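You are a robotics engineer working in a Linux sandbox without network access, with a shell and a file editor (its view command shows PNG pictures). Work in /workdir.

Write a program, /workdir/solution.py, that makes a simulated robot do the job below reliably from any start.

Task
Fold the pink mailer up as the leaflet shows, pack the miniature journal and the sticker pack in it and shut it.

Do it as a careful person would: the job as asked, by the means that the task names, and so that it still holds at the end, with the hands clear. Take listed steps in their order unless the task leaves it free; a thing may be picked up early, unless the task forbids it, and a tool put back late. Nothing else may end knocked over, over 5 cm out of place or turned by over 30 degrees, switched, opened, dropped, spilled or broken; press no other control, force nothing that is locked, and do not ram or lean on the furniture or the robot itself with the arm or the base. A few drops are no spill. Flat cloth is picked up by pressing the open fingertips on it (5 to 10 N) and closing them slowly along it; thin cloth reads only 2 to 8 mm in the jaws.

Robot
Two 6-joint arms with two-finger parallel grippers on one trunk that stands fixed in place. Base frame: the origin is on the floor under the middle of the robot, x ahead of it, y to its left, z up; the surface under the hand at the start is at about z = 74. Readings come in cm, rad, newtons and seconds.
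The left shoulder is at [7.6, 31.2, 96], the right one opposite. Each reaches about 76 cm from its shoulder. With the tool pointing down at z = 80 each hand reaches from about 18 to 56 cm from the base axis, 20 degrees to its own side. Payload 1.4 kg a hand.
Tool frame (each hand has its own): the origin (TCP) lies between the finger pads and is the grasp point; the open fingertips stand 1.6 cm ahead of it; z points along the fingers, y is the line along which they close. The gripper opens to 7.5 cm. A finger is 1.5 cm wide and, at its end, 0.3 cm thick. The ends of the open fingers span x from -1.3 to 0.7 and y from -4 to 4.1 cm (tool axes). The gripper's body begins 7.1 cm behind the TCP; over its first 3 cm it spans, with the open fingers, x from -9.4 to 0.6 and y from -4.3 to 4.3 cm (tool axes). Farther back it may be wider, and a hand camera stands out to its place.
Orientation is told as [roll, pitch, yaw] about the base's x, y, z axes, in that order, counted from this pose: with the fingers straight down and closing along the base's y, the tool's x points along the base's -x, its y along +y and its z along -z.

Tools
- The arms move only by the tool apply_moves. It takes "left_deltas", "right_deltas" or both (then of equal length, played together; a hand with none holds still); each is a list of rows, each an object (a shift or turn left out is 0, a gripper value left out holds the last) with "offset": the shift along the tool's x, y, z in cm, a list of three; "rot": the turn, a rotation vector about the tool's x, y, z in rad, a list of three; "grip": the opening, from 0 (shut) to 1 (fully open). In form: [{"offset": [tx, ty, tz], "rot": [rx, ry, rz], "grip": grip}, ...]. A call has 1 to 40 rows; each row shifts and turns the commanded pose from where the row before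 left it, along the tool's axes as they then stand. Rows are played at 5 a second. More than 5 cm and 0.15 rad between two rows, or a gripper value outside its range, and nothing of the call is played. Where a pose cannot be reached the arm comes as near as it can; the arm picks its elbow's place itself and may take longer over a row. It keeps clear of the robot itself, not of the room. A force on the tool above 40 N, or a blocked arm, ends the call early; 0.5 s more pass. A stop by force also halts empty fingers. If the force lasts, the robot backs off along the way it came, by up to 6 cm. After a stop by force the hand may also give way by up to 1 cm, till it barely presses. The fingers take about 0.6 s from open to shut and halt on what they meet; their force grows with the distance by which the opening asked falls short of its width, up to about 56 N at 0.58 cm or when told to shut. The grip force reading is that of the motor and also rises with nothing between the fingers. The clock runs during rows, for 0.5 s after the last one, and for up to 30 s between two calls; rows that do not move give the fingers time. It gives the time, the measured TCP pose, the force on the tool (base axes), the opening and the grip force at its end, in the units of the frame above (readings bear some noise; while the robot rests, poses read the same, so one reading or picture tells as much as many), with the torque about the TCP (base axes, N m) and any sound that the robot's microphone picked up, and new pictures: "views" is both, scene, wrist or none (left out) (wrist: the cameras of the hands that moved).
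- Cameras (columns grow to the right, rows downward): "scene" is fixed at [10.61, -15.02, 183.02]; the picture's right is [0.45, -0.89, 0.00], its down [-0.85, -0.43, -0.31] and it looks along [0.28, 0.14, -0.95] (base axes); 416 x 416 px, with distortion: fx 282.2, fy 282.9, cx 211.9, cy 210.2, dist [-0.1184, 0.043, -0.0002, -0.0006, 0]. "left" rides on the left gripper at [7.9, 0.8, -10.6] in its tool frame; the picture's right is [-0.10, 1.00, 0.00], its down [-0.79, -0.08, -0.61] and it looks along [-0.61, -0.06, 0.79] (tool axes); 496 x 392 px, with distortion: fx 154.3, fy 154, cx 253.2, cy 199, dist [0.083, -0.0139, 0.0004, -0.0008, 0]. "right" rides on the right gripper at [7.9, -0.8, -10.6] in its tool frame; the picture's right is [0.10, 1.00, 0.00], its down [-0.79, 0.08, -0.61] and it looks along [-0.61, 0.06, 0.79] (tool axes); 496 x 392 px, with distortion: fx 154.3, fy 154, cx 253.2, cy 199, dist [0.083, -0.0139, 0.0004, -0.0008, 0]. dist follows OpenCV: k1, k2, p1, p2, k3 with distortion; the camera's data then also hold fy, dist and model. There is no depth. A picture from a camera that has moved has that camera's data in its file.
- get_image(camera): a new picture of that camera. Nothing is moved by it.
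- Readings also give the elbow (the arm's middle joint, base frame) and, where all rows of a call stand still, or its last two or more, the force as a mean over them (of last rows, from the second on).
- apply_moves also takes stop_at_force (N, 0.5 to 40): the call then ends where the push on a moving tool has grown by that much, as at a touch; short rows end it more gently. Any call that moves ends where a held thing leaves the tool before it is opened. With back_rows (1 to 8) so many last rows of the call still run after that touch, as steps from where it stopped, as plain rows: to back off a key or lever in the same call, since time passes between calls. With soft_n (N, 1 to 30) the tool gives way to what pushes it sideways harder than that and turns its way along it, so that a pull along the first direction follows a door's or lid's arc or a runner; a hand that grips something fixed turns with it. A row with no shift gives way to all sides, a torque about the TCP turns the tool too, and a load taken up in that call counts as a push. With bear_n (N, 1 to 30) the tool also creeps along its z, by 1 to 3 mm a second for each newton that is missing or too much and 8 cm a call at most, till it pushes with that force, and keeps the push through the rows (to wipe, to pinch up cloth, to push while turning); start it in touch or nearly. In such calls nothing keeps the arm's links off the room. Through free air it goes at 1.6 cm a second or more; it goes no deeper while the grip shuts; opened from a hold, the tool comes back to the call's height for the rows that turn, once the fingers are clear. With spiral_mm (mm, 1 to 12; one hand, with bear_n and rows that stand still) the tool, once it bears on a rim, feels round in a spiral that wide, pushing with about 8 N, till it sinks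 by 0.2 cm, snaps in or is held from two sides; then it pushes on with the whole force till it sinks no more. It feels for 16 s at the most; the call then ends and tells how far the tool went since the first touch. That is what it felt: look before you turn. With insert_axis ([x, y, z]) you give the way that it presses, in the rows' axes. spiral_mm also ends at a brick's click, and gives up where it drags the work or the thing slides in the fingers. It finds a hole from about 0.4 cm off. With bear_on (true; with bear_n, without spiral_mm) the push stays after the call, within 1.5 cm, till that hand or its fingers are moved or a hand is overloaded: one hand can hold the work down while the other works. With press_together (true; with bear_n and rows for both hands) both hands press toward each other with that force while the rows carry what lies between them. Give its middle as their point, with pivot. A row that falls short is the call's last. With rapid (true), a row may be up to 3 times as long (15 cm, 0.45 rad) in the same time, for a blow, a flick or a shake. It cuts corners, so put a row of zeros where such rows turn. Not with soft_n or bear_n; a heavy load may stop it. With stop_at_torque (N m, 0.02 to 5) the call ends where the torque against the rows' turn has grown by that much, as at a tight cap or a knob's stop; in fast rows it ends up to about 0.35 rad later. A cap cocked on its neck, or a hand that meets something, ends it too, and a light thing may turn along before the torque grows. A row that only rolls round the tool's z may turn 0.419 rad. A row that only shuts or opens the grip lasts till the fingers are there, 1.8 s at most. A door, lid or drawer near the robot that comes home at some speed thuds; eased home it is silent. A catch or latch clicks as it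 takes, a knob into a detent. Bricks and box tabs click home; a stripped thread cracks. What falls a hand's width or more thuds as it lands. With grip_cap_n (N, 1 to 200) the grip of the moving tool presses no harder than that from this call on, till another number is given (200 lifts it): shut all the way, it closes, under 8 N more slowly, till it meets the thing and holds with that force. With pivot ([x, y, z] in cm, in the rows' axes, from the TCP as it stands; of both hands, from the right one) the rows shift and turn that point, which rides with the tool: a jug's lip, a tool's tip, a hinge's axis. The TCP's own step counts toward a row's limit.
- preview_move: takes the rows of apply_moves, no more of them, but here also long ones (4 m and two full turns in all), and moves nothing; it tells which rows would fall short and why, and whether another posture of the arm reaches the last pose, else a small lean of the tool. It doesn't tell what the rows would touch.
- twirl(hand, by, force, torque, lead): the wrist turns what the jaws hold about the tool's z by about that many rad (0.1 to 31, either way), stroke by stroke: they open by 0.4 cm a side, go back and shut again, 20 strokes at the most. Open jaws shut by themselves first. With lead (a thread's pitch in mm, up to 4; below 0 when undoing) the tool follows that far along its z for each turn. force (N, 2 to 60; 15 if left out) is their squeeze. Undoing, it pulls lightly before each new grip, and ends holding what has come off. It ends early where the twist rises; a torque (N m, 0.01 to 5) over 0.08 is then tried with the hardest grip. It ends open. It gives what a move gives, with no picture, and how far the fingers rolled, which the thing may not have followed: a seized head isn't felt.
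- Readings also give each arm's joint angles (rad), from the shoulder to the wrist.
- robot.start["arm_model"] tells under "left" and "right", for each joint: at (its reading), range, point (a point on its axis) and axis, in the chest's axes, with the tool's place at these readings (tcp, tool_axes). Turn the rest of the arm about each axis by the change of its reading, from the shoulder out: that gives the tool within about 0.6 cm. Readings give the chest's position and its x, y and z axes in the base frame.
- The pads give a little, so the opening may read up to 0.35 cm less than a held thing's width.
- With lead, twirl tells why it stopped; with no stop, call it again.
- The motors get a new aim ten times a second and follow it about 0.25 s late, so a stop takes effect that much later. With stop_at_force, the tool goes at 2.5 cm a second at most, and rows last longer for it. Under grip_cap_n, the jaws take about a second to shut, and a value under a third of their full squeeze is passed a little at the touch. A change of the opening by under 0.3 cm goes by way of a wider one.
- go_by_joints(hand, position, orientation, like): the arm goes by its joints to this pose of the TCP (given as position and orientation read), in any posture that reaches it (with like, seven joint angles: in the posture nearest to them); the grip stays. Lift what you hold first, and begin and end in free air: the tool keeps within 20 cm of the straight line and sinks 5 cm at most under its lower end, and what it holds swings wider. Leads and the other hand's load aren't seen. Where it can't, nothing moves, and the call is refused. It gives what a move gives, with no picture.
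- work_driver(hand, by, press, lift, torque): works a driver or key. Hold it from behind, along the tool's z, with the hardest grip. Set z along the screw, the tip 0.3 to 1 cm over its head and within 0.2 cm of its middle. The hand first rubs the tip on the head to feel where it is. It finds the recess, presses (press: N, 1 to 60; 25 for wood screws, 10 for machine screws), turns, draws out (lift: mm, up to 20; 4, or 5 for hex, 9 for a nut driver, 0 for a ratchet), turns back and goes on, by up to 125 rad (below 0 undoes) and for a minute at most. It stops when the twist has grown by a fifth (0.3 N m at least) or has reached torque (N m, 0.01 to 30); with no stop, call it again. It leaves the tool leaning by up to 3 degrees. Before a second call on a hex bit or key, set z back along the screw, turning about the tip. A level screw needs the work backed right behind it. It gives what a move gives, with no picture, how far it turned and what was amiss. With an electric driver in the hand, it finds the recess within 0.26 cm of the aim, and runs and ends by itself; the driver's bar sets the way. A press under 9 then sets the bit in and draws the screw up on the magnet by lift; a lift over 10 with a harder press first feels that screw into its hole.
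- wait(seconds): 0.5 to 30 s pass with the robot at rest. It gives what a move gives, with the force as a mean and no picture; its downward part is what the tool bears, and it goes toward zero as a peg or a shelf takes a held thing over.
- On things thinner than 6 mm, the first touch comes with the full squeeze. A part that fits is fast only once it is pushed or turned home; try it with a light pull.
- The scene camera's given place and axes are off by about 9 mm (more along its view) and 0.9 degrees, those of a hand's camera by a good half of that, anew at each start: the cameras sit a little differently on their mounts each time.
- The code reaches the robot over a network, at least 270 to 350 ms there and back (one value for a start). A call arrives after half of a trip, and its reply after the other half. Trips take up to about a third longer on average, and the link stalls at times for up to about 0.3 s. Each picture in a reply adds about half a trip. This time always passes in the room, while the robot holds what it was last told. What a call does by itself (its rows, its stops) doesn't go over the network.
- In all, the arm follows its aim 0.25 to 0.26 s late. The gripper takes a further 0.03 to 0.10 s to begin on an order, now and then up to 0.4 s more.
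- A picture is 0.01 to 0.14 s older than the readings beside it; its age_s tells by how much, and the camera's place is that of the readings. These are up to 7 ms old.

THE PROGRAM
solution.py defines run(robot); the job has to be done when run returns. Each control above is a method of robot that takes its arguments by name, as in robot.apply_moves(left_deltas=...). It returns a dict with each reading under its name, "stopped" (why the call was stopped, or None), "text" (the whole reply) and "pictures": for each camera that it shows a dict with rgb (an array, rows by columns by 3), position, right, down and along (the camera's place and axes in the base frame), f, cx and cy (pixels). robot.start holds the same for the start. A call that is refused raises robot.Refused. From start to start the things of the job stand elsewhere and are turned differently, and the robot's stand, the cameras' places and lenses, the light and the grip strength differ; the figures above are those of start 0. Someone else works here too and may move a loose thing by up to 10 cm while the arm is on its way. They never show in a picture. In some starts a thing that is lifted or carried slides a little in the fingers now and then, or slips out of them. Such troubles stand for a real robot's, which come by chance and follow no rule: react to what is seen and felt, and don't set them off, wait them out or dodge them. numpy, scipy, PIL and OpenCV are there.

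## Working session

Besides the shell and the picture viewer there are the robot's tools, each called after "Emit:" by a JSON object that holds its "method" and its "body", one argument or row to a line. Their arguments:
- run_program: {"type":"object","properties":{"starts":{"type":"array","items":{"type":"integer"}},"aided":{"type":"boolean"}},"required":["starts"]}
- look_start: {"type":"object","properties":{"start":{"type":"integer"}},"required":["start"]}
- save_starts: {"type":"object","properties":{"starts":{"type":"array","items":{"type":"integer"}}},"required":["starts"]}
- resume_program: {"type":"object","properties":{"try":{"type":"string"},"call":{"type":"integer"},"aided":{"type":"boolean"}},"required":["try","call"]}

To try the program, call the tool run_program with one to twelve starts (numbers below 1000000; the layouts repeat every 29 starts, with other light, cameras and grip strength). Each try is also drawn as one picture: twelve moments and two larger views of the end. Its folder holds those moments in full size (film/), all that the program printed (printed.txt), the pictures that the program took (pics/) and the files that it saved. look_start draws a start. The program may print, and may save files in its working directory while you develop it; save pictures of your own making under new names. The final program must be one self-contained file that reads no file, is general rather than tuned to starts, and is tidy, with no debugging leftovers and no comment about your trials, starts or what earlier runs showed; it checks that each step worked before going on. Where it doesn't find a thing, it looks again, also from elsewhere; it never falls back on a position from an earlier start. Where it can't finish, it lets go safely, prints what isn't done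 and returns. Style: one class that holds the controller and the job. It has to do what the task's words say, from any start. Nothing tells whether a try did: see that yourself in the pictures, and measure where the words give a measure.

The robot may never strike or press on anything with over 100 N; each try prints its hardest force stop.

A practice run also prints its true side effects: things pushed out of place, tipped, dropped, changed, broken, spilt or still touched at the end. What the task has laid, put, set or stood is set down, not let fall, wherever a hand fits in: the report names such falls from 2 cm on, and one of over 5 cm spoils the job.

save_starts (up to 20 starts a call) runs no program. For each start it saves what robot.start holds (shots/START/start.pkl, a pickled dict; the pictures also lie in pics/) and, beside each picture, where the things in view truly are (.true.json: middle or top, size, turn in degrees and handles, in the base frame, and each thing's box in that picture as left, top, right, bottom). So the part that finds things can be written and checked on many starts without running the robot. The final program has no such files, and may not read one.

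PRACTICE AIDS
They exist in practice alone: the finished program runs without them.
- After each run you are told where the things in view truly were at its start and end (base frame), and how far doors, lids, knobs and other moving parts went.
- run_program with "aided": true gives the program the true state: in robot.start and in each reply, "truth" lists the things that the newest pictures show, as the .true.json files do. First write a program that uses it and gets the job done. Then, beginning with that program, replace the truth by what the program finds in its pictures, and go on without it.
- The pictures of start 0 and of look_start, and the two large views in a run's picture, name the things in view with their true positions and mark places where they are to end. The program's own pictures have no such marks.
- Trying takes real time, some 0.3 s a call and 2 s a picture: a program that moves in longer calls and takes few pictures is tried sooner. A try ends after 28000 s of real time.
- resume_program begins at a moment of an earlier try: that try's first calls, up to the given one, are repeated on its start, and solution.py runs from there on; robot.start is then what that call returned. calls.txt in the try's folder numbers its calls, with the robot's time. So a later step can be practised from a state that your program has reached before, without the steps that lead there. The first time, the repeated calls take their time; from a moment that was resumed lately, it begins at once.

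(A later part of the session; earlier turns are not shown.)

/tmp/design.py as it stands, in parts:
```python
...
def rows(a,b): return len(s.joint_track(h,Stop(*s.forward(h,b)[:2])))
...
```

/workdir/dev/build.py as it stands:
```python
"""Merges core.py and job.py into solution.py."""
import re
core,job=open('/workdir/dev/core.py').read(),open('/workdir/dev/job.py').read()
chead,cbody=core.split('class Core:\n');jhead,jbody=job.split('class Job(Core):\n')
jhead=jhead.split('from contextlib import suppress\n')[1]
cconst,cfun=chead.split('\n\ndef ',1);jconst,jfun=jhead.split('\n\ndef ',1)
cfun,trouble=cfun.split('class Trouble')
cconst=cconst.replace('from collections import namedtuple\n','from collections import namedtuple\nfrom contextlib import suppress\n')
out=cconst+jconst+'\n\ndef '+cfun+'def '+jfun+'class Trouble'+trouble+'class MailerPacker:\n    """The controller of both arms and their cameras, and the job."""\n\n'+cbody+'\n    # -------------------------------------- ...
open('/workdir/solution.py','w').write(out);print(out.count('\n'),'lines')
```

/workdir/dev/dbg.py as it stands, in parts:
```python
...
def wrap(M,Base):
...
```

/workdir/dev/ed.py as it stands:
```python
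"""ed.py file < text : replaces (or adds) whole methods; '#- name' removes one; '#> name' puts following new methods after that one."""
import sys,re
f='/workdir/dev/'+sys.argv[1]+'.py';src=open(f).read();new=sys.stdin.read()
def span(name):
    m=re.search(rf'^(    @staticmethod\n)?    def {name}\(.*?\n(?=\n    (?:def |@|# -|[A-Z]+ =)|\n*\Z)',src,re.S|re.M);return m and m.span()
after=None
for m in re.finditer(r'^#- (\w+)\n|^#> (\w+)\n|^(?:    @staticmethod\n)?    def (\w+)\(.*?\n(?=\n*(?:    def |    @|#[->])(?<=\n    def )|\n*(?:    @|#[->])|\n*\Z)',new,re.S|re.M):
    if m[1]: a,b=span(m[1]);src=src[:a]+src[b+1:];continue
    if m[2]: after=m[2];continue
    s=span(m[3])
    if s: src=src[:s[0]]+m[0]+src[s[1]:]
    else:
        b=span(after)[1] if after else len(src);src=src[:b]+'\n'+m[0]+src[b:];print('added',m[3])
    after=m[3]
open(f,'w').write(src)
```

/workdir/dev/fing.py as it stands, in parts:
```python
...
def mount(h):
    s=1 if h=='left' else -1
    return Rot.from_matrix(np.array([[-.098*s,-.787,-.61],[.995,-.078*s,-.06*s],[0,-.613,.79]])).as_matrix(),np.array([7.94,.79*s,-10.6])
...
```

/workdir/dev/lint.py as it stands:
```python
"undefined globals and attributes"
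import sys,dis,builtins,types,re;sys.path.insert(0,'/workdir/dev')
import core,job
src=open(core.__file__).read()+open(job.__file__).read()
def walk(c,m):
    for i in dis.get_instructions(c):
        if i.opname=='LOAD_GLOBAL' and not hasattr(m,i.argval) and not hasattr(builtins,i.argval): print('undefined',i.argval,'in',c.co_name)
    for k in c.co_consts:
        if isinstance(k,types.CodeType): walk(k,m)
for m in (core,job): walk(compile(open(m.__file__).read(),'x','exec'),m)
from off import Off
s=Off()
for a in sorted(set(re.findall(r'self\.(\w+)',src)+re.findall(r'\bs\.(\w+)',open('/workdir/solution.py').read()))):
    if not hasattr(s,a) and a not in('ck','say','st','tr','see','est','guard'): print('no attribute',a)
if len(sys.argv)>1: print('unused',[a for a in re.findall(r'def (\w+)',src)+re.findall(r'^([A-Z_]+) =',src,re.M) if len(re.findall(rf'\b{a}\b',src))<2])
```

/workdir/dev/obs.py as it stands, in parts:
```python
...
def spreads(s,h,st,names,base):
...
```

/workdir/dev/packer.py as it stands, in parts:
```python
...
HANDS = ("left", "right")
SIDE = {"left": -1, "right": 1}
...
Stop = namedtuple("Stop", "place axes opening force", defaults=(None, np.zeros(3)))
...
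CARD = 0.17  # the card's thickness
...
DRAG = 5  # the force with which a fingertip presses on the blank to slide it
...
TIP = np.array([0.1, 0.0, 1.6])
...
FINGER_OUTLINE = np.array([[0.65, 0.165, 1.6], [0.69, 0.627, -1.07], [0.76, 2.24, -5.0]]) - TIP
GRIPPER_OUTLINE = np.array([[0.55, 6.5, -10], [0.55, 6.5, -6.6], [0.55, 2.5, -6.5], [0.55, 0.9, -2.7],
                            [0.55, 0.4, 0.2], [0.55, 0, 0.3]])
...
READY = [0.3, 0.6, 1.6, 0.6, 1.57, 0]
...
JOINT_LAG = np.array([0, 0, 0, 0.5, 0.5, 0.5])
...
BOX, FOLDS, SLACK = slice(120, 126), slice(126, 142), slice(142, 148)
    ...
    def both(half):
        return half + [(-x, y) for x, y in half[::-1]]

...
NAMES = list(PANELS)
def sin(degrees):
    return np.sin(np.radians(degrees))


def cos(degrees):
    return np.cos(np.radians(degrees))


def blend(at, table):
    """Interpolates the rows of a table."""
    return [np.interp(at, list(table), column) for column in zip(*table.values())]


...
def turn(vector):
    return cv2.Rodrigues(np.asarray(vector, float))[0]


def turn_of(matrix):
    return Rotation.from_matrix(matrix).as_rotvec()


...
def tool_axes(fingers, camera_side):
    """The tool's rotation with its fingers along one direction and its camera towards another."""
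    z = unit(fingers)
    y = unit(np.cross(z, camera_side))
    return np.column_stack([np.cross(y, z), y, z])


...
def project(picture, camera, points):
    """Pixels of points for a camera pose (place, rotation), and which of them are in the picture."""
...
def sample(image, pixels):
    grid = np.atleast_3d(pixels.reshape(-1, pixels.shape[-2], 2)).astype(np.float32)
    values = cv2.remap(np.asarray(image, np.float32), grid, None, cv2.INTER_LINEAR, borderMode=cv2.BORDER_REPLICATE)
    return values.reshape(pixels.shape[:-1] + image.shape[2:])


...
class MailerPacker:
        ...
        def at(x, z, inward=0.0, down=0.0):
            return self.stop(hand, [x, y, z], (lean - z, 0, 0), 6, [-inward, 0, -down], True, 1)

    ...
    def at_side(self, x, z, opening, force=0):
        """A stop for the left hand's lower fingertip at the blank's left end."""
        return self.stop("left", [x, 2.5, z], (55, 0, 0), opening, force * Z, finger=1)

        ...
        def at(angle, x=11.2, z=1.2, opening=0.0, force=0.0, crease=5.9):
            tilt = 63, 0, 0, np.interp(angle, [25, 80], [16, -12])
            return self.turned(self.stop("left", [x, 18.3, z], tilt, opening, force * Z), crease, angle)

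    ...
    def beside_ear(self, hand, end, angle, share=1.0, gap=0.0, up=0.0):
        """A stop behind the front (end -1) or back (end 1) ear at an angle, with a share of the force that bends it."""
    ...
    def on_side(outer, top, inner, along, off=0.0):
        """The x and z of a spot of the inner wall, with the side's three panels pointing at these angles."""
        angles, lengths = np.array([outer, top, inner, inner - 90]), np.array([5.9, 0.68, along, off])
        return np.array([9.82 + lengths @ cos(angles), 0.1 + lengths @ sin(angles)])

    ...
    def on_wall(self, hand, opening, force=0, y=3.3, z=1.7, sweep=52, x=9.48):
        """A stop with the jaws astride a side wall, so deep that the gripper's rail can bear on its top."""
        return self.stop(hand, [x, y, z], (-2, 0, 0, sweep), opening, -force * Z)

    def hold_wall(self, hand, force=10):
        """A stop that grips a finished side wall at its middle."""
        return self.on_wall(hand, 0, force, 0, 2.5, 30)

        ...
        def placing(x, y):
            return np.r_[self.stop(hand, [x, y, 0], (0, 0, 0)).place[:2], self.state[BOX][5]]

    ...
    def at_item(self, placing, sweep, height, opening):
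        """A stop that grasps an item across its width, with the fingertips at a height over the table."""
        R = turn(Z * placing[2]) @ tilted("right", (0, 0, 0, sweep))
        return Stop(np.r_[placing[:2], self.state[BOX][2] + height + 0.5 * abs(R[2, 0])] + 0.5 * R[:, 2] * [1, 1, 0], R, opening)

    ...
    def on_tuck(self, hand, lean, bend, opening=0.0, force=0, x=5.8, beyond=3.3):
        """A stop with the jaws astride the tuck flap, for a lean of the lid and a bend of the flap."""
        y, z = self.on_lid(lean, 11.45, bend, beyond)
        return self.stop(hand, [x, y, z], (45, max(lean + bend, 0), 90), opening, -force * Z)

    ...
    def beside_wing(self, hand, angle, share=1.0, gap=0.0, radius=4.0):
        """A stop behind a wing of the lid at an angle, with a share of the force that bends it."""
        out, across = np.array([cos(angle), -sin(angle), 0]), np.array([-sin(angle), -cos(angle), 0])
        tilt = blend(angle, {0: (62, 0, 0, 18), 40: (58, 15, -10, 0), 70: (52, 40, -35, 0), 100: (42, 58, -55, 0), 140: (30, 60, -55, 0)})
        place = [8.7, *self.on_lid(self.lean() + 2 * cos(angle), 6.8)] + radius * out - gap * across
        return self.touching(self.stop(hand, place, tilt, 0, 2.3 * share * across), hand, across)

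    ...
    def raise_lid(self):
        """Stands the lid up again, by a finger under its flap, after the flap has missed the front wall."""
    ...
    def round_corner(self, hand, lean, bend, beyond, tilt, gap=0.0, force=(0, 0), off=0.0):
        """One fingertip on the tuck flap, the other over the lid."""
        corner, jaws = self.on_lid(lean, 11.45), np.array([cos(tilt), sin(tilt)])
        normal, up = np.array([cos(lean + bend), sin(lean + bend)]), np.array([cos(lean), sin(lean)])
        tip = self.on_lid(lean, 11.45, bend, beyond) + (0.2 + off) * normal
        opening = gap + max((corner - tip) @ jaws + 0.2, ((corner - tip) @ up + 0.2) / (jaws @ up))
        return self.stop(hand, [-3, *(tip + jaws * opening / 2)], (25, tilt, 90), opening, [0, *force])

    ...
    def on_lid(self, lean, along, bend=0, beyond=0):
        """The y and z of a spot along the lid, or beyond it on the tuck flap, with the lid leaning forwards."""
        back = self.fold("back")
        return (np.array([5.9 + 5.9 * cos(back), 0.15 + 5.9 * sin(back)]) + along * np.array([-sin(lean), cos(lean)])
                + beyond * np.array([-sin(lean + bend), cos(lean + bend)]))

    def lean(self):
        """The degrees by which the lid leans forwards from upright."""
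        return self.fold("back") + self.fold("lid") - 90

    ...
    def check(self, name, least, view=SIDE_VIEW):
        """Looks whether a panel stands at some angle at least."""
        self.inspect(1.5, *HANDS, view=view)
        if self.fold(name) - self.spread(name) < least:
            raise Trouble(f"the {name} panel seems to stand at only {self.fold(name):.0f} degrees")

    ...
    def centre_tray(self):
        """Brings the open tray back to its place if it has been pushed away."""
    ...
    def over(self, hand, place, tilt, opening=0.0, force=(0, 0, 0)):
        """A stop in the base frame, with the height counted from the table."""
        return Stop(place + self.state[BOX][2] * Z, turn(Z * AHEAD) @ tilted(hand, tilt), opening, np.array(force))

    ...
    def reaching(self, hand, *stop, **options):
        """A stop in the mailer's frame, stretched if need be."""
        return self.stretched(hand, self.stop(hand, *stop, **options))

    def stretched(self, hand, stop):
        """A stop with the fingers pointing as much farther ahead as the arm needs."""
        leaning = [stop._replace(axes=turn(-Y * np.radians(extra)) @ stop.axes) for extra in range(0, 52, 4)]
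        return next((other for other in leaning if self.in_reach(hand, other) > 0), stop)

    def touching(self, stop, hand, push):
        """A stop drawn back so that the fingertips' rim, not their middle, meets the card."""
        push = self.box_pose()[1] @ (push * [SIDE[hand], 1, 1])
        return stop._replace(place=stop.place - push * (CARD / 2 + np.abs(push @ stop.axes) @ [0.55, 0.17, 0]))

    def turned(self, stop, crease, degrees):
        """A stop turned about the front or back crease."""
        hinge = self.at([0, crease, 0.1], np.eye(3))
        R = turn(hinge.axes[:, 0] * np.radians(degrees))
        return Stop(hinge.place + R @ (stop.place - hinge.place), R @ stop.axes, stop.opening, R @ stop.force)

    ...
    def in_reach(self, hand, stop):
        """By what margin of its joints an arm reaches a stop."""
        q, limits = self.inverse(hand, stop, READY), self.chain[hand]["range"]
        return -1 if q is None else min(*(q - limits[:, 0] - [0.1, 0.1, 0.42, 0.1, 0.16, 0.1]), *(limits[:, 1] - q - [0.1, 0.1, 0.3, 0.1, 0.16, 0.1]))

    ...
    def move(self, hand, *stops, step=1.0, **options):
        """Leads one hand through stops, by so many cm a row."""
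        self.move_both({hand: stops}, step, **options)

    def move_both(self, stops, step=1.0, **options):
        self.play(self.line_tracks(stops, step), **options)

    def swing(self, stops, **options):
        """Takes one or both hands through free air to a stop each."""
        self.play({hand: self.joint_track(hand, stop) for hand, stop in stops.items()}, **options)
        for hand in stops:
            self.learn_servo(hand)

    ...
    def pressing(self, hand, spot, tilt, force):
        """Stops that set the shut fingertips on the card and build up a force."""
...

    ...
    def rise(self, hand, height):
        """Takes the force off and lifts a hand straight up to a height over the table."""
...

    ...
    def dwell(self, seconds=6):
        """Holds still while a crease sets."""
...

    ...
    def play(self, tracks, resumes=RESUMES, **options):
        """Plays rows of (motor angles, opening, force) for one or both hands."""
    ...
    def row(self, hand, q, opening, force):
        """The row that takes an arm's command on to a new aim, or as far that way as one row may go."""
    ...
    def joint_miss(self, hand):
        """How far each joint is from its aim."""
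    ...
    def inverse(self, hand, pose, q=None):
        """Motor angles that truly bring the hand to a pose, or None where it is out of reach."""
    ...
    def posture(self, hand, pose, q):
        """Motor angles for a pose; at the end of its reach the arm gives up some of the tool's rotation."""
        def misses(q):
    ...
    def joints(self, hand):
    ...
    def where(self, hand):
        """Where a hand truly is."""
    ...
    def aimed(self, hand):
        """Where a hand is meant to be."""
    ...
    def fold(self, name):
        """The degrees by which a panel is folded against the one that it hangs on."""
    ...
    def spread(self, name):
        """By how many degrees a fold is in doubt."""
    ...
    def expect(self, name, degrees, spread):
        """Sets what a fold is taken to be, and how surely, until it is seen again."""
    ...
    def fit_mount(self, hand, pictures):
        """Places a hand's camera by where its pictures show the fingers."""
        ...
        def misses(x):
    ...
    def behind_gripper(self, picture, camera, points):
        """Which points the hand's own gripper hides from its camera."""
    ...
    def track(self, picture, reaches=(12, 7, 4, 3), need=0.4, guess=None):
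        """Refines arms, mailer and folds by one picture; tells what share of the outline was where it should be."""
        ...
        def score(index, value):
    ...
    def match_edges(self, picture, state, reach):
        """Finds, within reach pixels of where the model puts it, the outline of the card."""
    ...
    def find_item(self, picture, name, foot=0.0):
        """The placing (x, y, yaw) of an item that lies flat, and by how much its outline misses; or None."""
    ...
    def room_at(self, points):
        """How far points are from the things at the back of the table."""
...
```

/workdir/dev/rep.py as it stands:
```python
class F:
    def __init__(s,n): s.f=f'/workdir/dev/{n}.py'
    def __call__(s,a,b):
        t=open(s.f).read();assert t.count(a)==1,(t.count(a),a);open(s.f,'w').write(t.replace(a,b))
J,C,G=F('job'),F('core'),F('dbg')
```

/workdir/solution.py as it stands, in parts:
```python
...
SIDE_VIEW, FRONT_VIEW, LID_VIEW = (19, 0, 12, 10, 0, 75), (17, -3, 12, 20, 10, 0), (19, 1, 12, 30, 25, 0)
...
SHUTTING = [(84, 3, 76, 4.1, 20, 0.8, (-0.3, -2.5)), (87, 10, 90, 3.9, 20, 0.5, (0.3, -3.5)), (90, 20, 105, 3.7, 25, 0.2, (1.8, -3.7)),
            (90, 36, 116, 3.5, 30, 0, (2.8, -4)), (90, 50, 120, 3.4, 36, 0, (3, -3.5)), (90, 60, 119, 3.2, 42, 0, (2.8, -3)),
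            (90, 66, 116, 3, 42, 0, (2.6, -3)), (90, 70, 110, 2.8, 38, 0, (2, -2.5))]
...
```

```bash
cd /workdir; cp dev/packer.py /tmp/packer0.py; cat > /tmp/wrap.txt <<'E'
@117
"tuck": ("lid", (0, 23.25), (1, 0),
         both([(8.33, 23.25), (8.33, 27.0), (8.0, 27.95), (7.35, 28.55), (6.4, 28.8)])),
@178
R = turn(X * forward) @ turn(Y * inward * SIDE[hand]) @ turn(Z * spin * SIDE[hand]) @ turn(X * sweep)
return R @ tool_axes(-Z, -Y)
@253+1
*[step for hand in HANDS for step in (
    (f"fold the {hand} ears in and lock the {hand} wall", self.build_side, hand),
    (f"press the {hand} wall's top flat", self.finish_side, hand))],
@267
if steps:
    print("Not done: " + "; ".join(step[0] for step in steps) + ".")
else:
    print("The mailer is folded, packed and shut.")
@311+1
beside = self.stop(hand, [21, y, max(z, 9)], (0, 0, 0)).place
self.move(hand, Stop(beside, self.aimed(hand)[1]), self.reaching(hand, [21, -1, 12], (30, 5, 20)), step=2)
@383
y = np.clip(self.state[BOX][1], -8, 12)
self.swing({hand: self.over(hand, [40, y - 15 * SIDE[hand], 16], (18, 5, 0)) for hand in HANDS})
@407
self.swing({hand: self.stretched(hand, shifted(own[0], 4 * Z)) for hand, own in stops.items()})
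@416+1
self.move_both({hand: [end._replace(force=-DRAG * Z), Stop(*end[:2]), Stop(end.place + 3 * Z, end.axes)]
                for hand, end in ends.items()})
@441
self.swing({"left": self.stop("left", [25, 0, 7], (15, 0, 0), 6),
            "right": self.stop("right", [3, 0, 9], (35, 0, 0))})
@448
way_in = (24.5, 0.55, 6), (20.1, 0.55, 6), (19.6, 2, 4), (19.4, 3, 1.5), (19.4, 3, 0)
self.move("left", *[self.at_side(*at) for at in way_in])
@454
"""Trails a fingertip over the table against the side's edge, then carries that up by friction."""
@461
self.move(hand, at(22.15, 0, 6), at(22.15, 0.4, 6), at(22, 1.6, 6.5, 0.5), at(21.6, 3.1, 7, 1.1),
          at(21, 4.5, 7.5, 1.8), at(20, 5.6, 7.5, 3))
@471
angles = np.cumsum([self.fold("left " + name) for name in ("outer", "top", "inner")])
return self.on_side(*angles, 5.75)[1] > 1.3
@478
"""Starts the front crease: one hand holds the front wall down while the other swings the rest up."""
@481
self.move("left", *[self.turned(self.at_side(19.4, 3, 0, min(angle / 8, 3)), -5.9, angle)
                    for angle in (10, 20, 30, 40, 50, 58)])
@484
way_out = (19.4, 3, 3), (20, 1.2, 3), (25.5, 1.2, 3)
self.move("left", *[self.turned(self.at_side(*at), -5.9, 25) for at in way_out])
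@493
way_in = (16.5, 0.5, 5), (12, 0, 5), (11.2, 1.2, 1)
self.move("left", *[at(19, *place, crease=-5.9) for place in way_in], step=1.5)
@499
self.move_both({"right": self.pressing("right", [-2, -1.5], (30, 15, 0), -18 * Z),
                "left": [at(20, force=1)] * 5}, step=0.6)
@514
self.swing({"left": self.stop("left", [14, -6, 12], (20, 10, 60)),
            "right": self.stop("right", [5, 0.5, 10], (31, 3, 0))})
@533
tilt = np.interp(angle, [10, 90], [12, 25]), np.interp(angle, [10, 100], [14, 30]), 90
return self.stop("left", place, tilt, 0, share * force)
@542
self.swing({"left": self.stop("left", [19, 0, 12], (45, 0, 0)),
            "right": self.stop("right", [16, -2, 9], (50, 0, 0))})
@546
moments = np.interp(part, [start + 12, start + 55, 140], [0, 0.2, 0.28])
self.move("left", *map(self.behind_lid, part, moments), step=1.5)
@556
place, force = [x, 5.9, 0] + R @ [0, radius, -0.7], R @ Z * 100 * moment / radius
return self.reaching("left", place, (inward, 0, 0), 0, force)
@621+1
behind = self.beside_ear(hand, end, 0, 0, 1.7)
self.move(hand, self.stop(hand, [17.5, end * 8.5, 4 if end > 0 else 7], (40, 5, 0, 8 + 8 * end)),
          behind if end > 0 else shifted(behind, 4.5 * Z), behind, step=2)
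@626
self.move(hand, *[self.beside_ear(hand, end, a, 0) for a in (140, 120, 105, 90, 75, 60)],
          self.stop(hand, [17.5, 0, 5], (45, 15, -15)), step=1.5)
@633
y, z, *tilt = blend(angle, {0: (-5.9, 2.6, 32, 25, -60), 100: (-5.9, 2.6, 32, 28, -60),
                            140: (-5.9, 2.6, 30, 20, -65)})
@636
80: (6.3, 3.2, 55, 35, -40), 100: (6.4, 3.3, 56, 42, -45),
130: (6.7, 3.3, 53, 50, -58)})
@695
"""Squeezes the rolled wall, then presses its top with the gripper's rail till the tabs click home."""
@697
self.move(hand, self.on_wall(hand, 4, 0, -1.2, 2.8, 28, 8.3), self.on_wall(hand, 3.6, 0, 3.6, 2.1, x=8.5),
          step=0.6)
@716+1
loose = self.hold_wall(holder, 0, 1.6)
self.move(holder, self.hold_wall(holder, 0), loose, loose)
self.move(holder, self.on_wall(holder, 1.6, 0, 3.5, 2.4),
          *[self.on_wall(holder, 1.6, force) for force in (0, 7, 14)], step=0.4)
@720
self.move_both({own: [self.on_wall(own, 1.6, 10), self.on_wall(own, 1.6), self.hold_wall(own, 0, 1.6)]
                for own in locked}, step=0.4)
@739
goal = max((goal + Z * flip for flip in (0, 0.5, -0.5, np.pi)),
           key=lambda end: min(self.in_reach(hand, self.at_item(end, sweep, 6, 0)), 0.1))
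@812
forward = np.clip(1.5 * (x - 48), 0, 30)
view = self.over(hand, [np.clip(x - 1, 28, 44), -aside * SIDE[hand], 14], (5, forward, 0))
@841
self.move(hand, Stop(start, R), Stop(start, R, 0, -5 * Z), Stop(start, R, 0, force), Stop(end, R, 0, force),
          Stop(end, R), Stop(end + 5 * Z, R))
@853
place = np.r_[placing[:2] + 0.5 * R[:2, 2], self.state[BOX][2] + height + 0.5 * abs(R[2, 0])]
return Stop(place, R, opening)
@888
self.move(hand, self.on_tuck(hand, 0, 58, 4, x=12, beyond=7), self.on_tuck(hand, 0, 58, 4, x=18, beyond=7.5),
          step=2)
@908
self.move(hand, *[self.beside_wing(hand, a, 0) for a in (150, 135, 120, 100, 80, 60)],
          self.stop(hand, [20, 0, 14], (45, 20, 0)), step=1.5)
@922
tilt = blend(angle, {0: (62, 0, 0, 18), 40: (58, 15, -10, 0), 70: (52, 40, -35, 0), 100: (42, 58, -55, 0),
                     140: (30, 60, -55, 0)})
@932
way_in = self.stop("left", [21, 4, 9], (50, 0, 0)), self.brace("left", 17, 2.5), self.brace("left", gap=1.5)
self.move("left", *way_in, step=2)
@944
self.move("left", self.brace("left"), *way_in[::-1], step=1.5)
@957
stop = self.round_corner("right", *pose)
brace = self.brace("left", force=np.interp(pose[0], [0, 45], [0, 2.5]))
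@971
push = [0, force * cos(lean), force * sin(lean)]
return self.reaching("right", [x, *self.on_lid(lean, 11.45, 75, 3.2)], (60, 20, 90), 0, push)
@1026
loose = [name in ("front", "back", "lid") and self.spread(name) > 0 for name in NAMES[1:]]
self.cov[FOLDS, FOLDS] += np.radians(2) ** 2 * np.diag(loose)
@1069
place = mirror * place + lift * Z + R[:, 1] * SIDE[hand] * finger * opening / 2
return self.at(place, R, opening, mirror * force)
@1107+1
q = self.inverse(hand, stop, READY)
low, high = self.chain[hand]["range"].T + EASY_RANGE
return -1 if q is None else min(*(q - low), *(high - q))
@1114+1
return min(np.maximum(points[:, 0] - 15.5, heights - 22).min(),
           (self.room_at(points) - 0.5 + 0.15 * heights).min(), points[:, 1].min() + 57)
@1148
return [self.stop(hand, [*spot, z], tilt, 0, np.multiply(force, share), True)
        for z, share in ((0.3, 0), (CARD, 0), (CARD, 0.3), (CARD, 0.7), (CARD, 1))]
@1158
top = np.r_[place[:2], self.state[BOX][2] + height]
self.move(hand, Stop(place, R), Stop(place + 0.5 * Z, R), Stop(top, R), step=2.5)
@1192
ways = {hand: (stop.place - last[hand].place, turn_of(last[hand].axes.T @ stop.axes))
        for hand, stop in zip(stops, leg)}
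@1200+1
pose = old.place + shift * u, old.axes @ turn(twist * u)
q = self.posture(hand, pose, track[-1][0] if track else self.aim[hand])
track.append((q, (1 - u) * old.opening + u * stop.opening, (1 - u) * old.force + u * stop.force))
@1224
q = this[0] + JOINT_LAG * (following[0] - this[0])
rows[hand + "_deltas"].append(self.row(hand, q, *this[1:]))
@1228
shortfall = "".join(f"{key}: {value}" for key, value in self.now.items() if "out of reach" in key)
reason = self.now["stopped"] or shortfall
@1244
return {hand: [(*rest[0][:2], rest[0][2] * share) for share in (0, 0.3, 0.7)] + rest
        for hand, rest in rests.items()}
@1266+1
self.now = self.robot.go_by_joints(hand=hand, position=(tip - R @ TIP).tolist(),
                                   orientation=orientation.tolist(),
                                   like=list(self.now[hand + "_joint angles"]))
@1472
picture.update(hand=hand, q=self.joints(hand) if q is None else q, heading=self.heading[hand].copy(),
               width=self.width(hand))
@1497
reds = [np.log(cv2.GaussianBlur(picture["rgb"][..., 0].astype(np.float32), (0, 0), 0.7) + 10)
        for picture in pictures]
@1536
points += [FINGER_OUTLINE[0] * [1, 0, 1]] * 3
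tangents += [Y] * 3
outward += [Z] * 3
@1553
aside, along = np.abs(place[1] + share * rays[..., 1]), place[2] + share * rays[..., 2]
jaw = picture["width"] / 2
@1562
seen &= ~self.behind_gripper(picture, camera, points)
return sample(cv2.GaussianBlur(picture["rgb"], (0, 0), 0.8), pixels), seen
@1586
evidence = (2.0 * pink - seen)[::4, ::4].astype(np.float32)
around = np.moveaxis(np.mgrid[-30:31, -30:31], 0, -1)
@1635
gripper = np.r_[GRIPPER_OUTLINE, GRIPPER_OUTLINE[::-1] * [1, -1, 1]]
gripper = project(picture, self.mount[picture["hand"]], gripper)[0]
@1649
values = guess[index] + scale * spreads[index] * np.linspace(-1, 1, 13)
guess[index] = max(values, key=lambda value: score(index, value))
@1675+1
share = ((window - outside[:, None]) * contrast[:, None]).sum(2)
share /= ((inside - outside) * contrast).sum(1)[:, None] + 1e-3
offset = offsets[best] + 0.5 * np.clip(share, -0.2, 1.2).sum(1) - 0.25
found = pixels[index] + normals[index] * offset[:, None]
@1728+1
fit = min((least_squares(misses, [*cells.mean(0), yaw], loss="soft_l1", f_scale=0.3)
           for yaw in (0, 0.8, 1.6, 2.4)), key=lambda fit: fit.cost)
E
python3 - <<'E'
import re
L=open('/tmp/packer0.py').read().split('\n')
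for m in list(re.finditer(r'^@(\d+)(?:\+(\d))?\n(.*?)(?=^@\d|\Z)',open('/tmp/wrap.txt').read(),re.S|re.M))[::-1]:
    n=int(m[1])-1;ind=re.match(' *',L[n])[0];L[n:n+1+int(m[2] or 0)]=[ind+l for l in m[3].rstrip('\n').split('\n')]
open('/workdir/dev/packer.py','w').write('\n'.join(L))
E
cd dev; cat > core.py <<'E'
from packer import *
Core=MailerPacker
E
cat > job.py <<'E'
from packer import *
import packer as core
Job=MailerPacker
E
sed -i "s/J,C,G=F('job'),F('core'),F('dbg')/J=C=F('packer');G=F('dbg')/" rep.py; sed -i "s#f='/workdir/dev/'+sys.argv\[1\]+'.py'#f='/workdir/dev/packer.py'#" ed.py
python3 - <<'E'
from rep import *
J("def tool_axes(","def shifted(stop, shift):\n    return stop._replace(place=stop.place + shift)\n\n\ndef tool_axes(")
J("""end._replace(place=end.place + (end.place - self.where(hand)[0]) * [1, 1, 0])]
                        for hand, end in ends.items()}, step=0.4)""","""shifted(end, (end.place - self.where(hand)[0]) * [1, 1, 0])]
                        for hand, end in ends.items()}, step=0.4)""")
J("outside._replace(place=outside.place + 5 * Z)","shifted(outside, 5 * Z)")
J("above._replace(place=above.place + 3 * Z)","shifted(above, 3 * Z)")
J("stop._replace(place=stop.place + lag)","shifted(stop, lag)")
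J("stop._replace(place=stop.place - push * (","shifted(stop, -push * (")
J("share=1.0, gap=0.0, up=0.0):","share=1.0, gap=0.0):");J("[9.48, y, z + up]","[9.48, y, z]")
G("        def say(s,*a): s.robot.say(*a)\n",'''        def say(s,*a): s.robot.say(*a)
        def felt(s,h):
            w=1/(M.JOINT_SCATTER*M.JOINT_STIFFNESS);l=s.forward(h,s.aim[h])[2][:3].T/100*w[:,None]
            return s.force[h]+np.linalg.lstsq(l,(s.joint_miss(h)+s.trim[h])/M.JOINT_SCATTER,rcond=None)[0]
''')
G("if 'job' in f.filename][1:]","if f.name not in('play','rows_left','move','move_both','grip','swing','line_tracks','posture')][1:]")
F('lint')("import core,job\nsrc=open(core.__file__).read()+open(job.__file__).read()","import packer\nsrc=open(packer.__file__).read();[print('long',i+1) for i,l in enumerate(src.split('\\n')) if len(l)>120]")
F('lint')("for m in (core,job)","for m in (packer,)")
E
cd ..; echo "import shutil;shutil.copy('/workdir/dev/packer.py','/workdir/solution.py')" > dev/build.py; python3 dev/lint.py 1; sed -n '/def shut_lid/,/def on_lid/p' dev/packer.py
```

```text
undefined EASY_RANGE in in_reach
unused ['__init__', 'run', 'ATTEMPTS']
    def shut_lid(self):
        """Leads the tuck flap in behind the front wall and presses the lid home."""
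        h = "right"
        self.centre_tray()
        if self.lean() > 15:
            self.raise_lid()
        way_in = self.stop("left", [21, 4, 9], (50, 0, 0)), self.brace("left", 17, 2.5), self.brace("left", gap=1.5)
        self.move("left", *way_in, step=2)
        self.move("left", self.brace("left", gap=0.3), step=0.4)
        start = self.lean(), self.fold("tuck"), 4.3, 20
        above = self.round_corner(h, *start, 1.3, off=1)
        self.swing({h: self.stop(h, [17, 1, 22], (25, 25, 60), 5)})
        self.move(h, shifted(above, 3 * Z), step=2)
        self.move(h, above)
        self.settle(h, tolerance=0.25)
        self.expect("lid", 40, 30)
        self.bend_tuck()
        for pose in ((73, 20, 2), (76, 0, 2), (83, -3, 3), (90, -3, 7)):
            self.move(h, self.over_lid(h, *pose), step=0.5)
        self.move("left", self.brace("left"), *way_in[::-1], step=1.5)
        self.dwell()
        self.rise(h, 17)
        self.move(h, self.stop(h, [16, -3, 17], (15, 0, 80)), step=2.5)
        for name, degrees, spread in (("back", 88, 3), ("lid", 75, 25), ("tuck", 75, 15)):
            self.expect(name, degrees, spread)
        self.check("lid", 79, LID_VIEW)

    def bend_tuck(self):
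        """Brings the lid down with its flap bent in behind the front wall, while the left hand braces the back wall."""
        lag = np.zeros(3)
        for back, *pose in SHUTTING:
            self.expect("back", back, 2)
            stop = self.round_corner("right", *pose)
            brace = self.brace("left", force=np.interp(pose[0], [0, 45], [0, 2.5]))
            for _ in range(3):
                self.move_both({"right": [shifted(stop, lag)], "left": [brace]}, step=0.5)
                miss = stop.place - self.where("right")[0]
                lag = np.clip(lag + 0.7 * miss, -2, 2)
                if np.linalg.norm(miss) < 0.45:
                    break

    def raise_lid(self):
        """Stands the lid up again, by a finger under its flap, after the flap has missed the front wall."""
        def on_top(x, z, force=0):
            return self.stop("left", [x, -4.3, z], (55, 0, 0), 0, -force * Z)

        def under(lean, x=6, force=0):
            push = [0, force * cos(lean), force * sin(lean)]
            return self.reaching("right", [x, *self.on_lid(lean, 11.45, 75, 3.2)], (60, 20, 90), 0, push)

        lean = self.lean() + 4
        for name, degrees, spread in (("back", 87, 3), ("lid", 8, 15), ("tuck", 55, 12)):
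            self.expect(name, degrees, spread)
        self.swing({"left": on_top(17, 10), "right": under(lean, 17)})
        self.move("left", on_top(9.1, 7.5), on_top(9.1, 6.2), on_top(9.1, 6.2, 14))
        self.move("right", under(lean), *[under(a, force=1.5) for a in np.linspace(lean - 15, -45, 6)])
        self.dwell()
        self.move("right", under(-20), under(0), under(15), under(15, 17), step=1.5)
        self.move("left", on_top(9.1, 6.2), on_top(9.1, 8), on_top(17, 10))
        self.may_have_slid(2)
        self.fold_tuck()

    def round_corner(self, hand, lean, bend, beyond, tilt, gap=0.0, force=(0, 0), off=0.0):
        """One fingertip on the tuck flap, the other over the lid."""
        corner, jaws = self.on_lid(lean, 11.45), np.array([cos(tilt), sin(tilt)])
        normal, up = np.array([cos(lean + bend), sin(lean + bend)]), np.array([cos(lean), sin(lean)])
        tip = self.on_lid(lean, 11.45, bend, beyond) + (0.2 + off) * normal
        opening = gap + max((corner - tip) @ jaws + 0.2, ((corner - tip) @ up + 0.2) / (jaws @ up))
        return self.stop(hand, [-3, *(tip + jaws * opening / 2)], (25, tilt, 90), opening, [0, *force])

    def over_lid(self, hand, lean, tilt, force):
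        """A stop with one fingertip pressing on the lid."""
        y, z = self.on_lid(lean, 9.3, -90, 0.4)
        return self.stop(hand, [-3, y, z], (25, tilt, 90), 3.7, [0, -force * cos(lean), -force * sin(lean)], finger=1)

    def brace(self, hand, x=3.5, gap=0.0, force=0):
        """A stop behind the back wall."""
        stop = self.stop(hand, [x, 5.9 + 4 * cos(self.fold("back")) + gap, 4], (62, -8, 0), 0, -force * Y)
        return self.touching(stop, hand, -Y)

    def on_lid(self, lean, along, bend=0, beyond=0):
```

```bash
cd /workdir; python3 dev/ed.py job <<'E'
    def shut_lid(self):
        """Leads the tuck flap in behind the front wall and presses the lid home; the left hand braces the back wall."""
        self.centre_tray()
        if 15 < self.lean() < 70:
            self.raise_lid()
        way_in = self.stop("left", [21, 4, 9], (50, 0, 0)), self.brace(17, 2.5), self.brace(gap=1.5)
        self.move("left", *way_in, step=2)
        self.move("left", self.brace(gap=0.3), step=0.4)
        self.swing({"right": self.stop("right", [17, 1, 22], (25, 25, 60), 5)})
        if self.lean() < 70:
            self.bend_tuck()
        else:
            self.move("right", self.over_lid(50, 20, 0), step=2)
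        for pose in ((73, 20, 2), (76, 0, 2), (83, -3, 3), (90, -3, 7)):
            self.move("right", self.over_lid(*pose), step=0.5)
        self.move("left", self.brace(), *way_in[::-1], step=1.5)
        self.dwell()
        self.rise("right", 17)
        self.move("right", self.stop("right", [16, -3, 17], (15, 0, 80)), step=2.5)
        for name, degrees, spread in (("back", 88, 3), ("lid", 75, 25), ("tuck", 75, 15)):
            self.expect(name, degrees, spread)
        self.check("lid", 79, LID_VIEW)

    def bend_tuck(self):
        """Brings the lid down with its flap bent far enough to pass the front wall, making up for the hand's lag."""
        above, lag = self.round_corner(self.lean(), self.fold("tuck"), 4.3, 20, 1.3, off=1), np.zeros(3)
        self.move("right", shifted(above, 3 * Z), step=2)
        self.move("right", above)
        self.settle("right", 0.25)
        self.expect("lid", 40, 30)
        for back, *pose in SHUTTING:
            self.expect("back", back, 2)
            stop, brace = self.round_corner(*pose), self.brace(force=np.interp(pose[0], [0, 45], [0, 2.5]))
            for _ in range(3):
                self.move_both({"right": [shifted(stop, lag)], "left": [brace]}, step=0.5)
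                miss = stop.place - self.where("right")[0]
                lag = np.clip(lag + 0.7 * miss, -2, 2)
                if np.linalg.norm(miss) < 0.45:
                    break

    def round_corner(self, lean, bend, beyond, tilt, gap=0.0, force=(0, 0), off=0.0):
        """A stop for the right hand with one fingertip on the tuck flap and the other over the lid."""
        corner, jaws = self.on_lid(lean, 11.45), np.array([cos(tilt), sin(tilt)])
        normal, up = np.array([cos(lean + bend), sin(lean + bend)]), np.array([cos(lean), sin(lean)])
        tip = self.on_lid(lean, 11.45, bend, beyond) + (0.2 + off) * normal
        opening = gap + max((corner - tip) @ jaws + 0.2, ((corner - tip) @ up + 0.2) / (jaws @ up))
        return self.stop("right", [-3, *(tip + jaws * opening / 2)], (25, tilt, 90), opening, [0, *force])

    def over_lid(self, lean, tilt, force):
        """A stop for the right hand with one fingertip pressing on the lid."""
        push = [0, -force * cos(lean), -force * sin(lean)]
        return self.stop("right", [-3, *self.on_lid(lean, 9.3, -90, 0.4)], (25, tilt, 90), 3.7, push, finger=1)

    def brace(self, x=3.5, gap=0.0, force=0):
        """A stop for the left hand behind the back wall."""
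        stop = self.stop("left", [x, 5.9 + 4 * cos(self.fold("back")) + gap, 4], (62, -8, 0), 0, -force * Y)
        return self.touching(stop, "left", -Y)

    def hold_wall(self, hand, force=10, opening=0.0):
        """A stop that grips a finished side wall at its middle."""
        return self.on_wall(hand, opening, force, 0, 2.5, 30)

    def settle(self, hand, tolerance):
        """Takes out what the joints' friction has left of a move."""
        for _ in range(4):
            if np.linalg.norm(self.aimed(hand)[0] - self.where(hand)[0]) <= tolerance:
                return
            miss = self.joint_miss(hand)
            back = (miss * self.heading[hand] < 0.9 * np.abs(miss)) & (np.abs(miss) > 0.004)
            self.heading[hand] = np.where(back, np.sign(miss), self.heading[hand])
            self.trim[hand] = np.where(back, 0, np.clip(self.trim[hand] + miss, -0.025, 0.025))
            self.play({hand: [(self.aim[hand], self.opening[hand], self.force[hand])]})
E
cd dev; python3 - <<'E'
from rep import *
J("JOINT_DRAG = ","EASY_RANGE = np.array([[0.1, 0.1, 0.42, 0.1, 0.16, 0.1], [-0.1, -0.1, -0.3, -0.1, -0.16, -0.1]])\nJOINT_DRAG = ")
J("# An arm's six joints among its seven readings, a middling posture, and how the joints follow their commands.","# An arm's six joints among its seven readings, a middling posture, the margins at both ends of their ranges,\n# and how they follow their commands.")
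J("for self.failures in range(4):","for self.failures in range(ATTEMPTS):")
J("self.on_wall(hand, 5, 0, 0, 2.5, 30)","self.hold_wall(hand, 0, 5)")
J("self.on_wall(hand, 2.5, 0, 0, 2.5, 30)","self.hold_wall(hand, 0, 2.5)")
J("        return np.median(np.abs(misses(x)))\n","")
G("r=Base.fit_mount(s,h,P);s.say('mount',round(r,2),s.mount[h][0]+M.TIP);return r","Base.fit_mount(s,h,P);s.say('mount',s.mount[h][0]+M.TIP)")
J("def find_item(self, picture, name, foot=0.0):","def find_item(self, picture, name):");J("[*placing[:2], foot]","[*placing[:2], 0]")
J("        picture.update(state=state.copy(), found=found[np.abs(miss) < 1.5])\n","")
G("        def track(s,p,*a,**k):","        def match_edges(s,p,st,r): o=Base.match_edges(s,p,st,r);p.update(state=st.copy(),found=o[1]);return o\n        def track(s,p,*a,**k):")
E
cd ..; python3 dev/lint.py 1; dev/F <<E
def exp(s): go(s)
E
```

```text
unused ['__init__', 'run']
```

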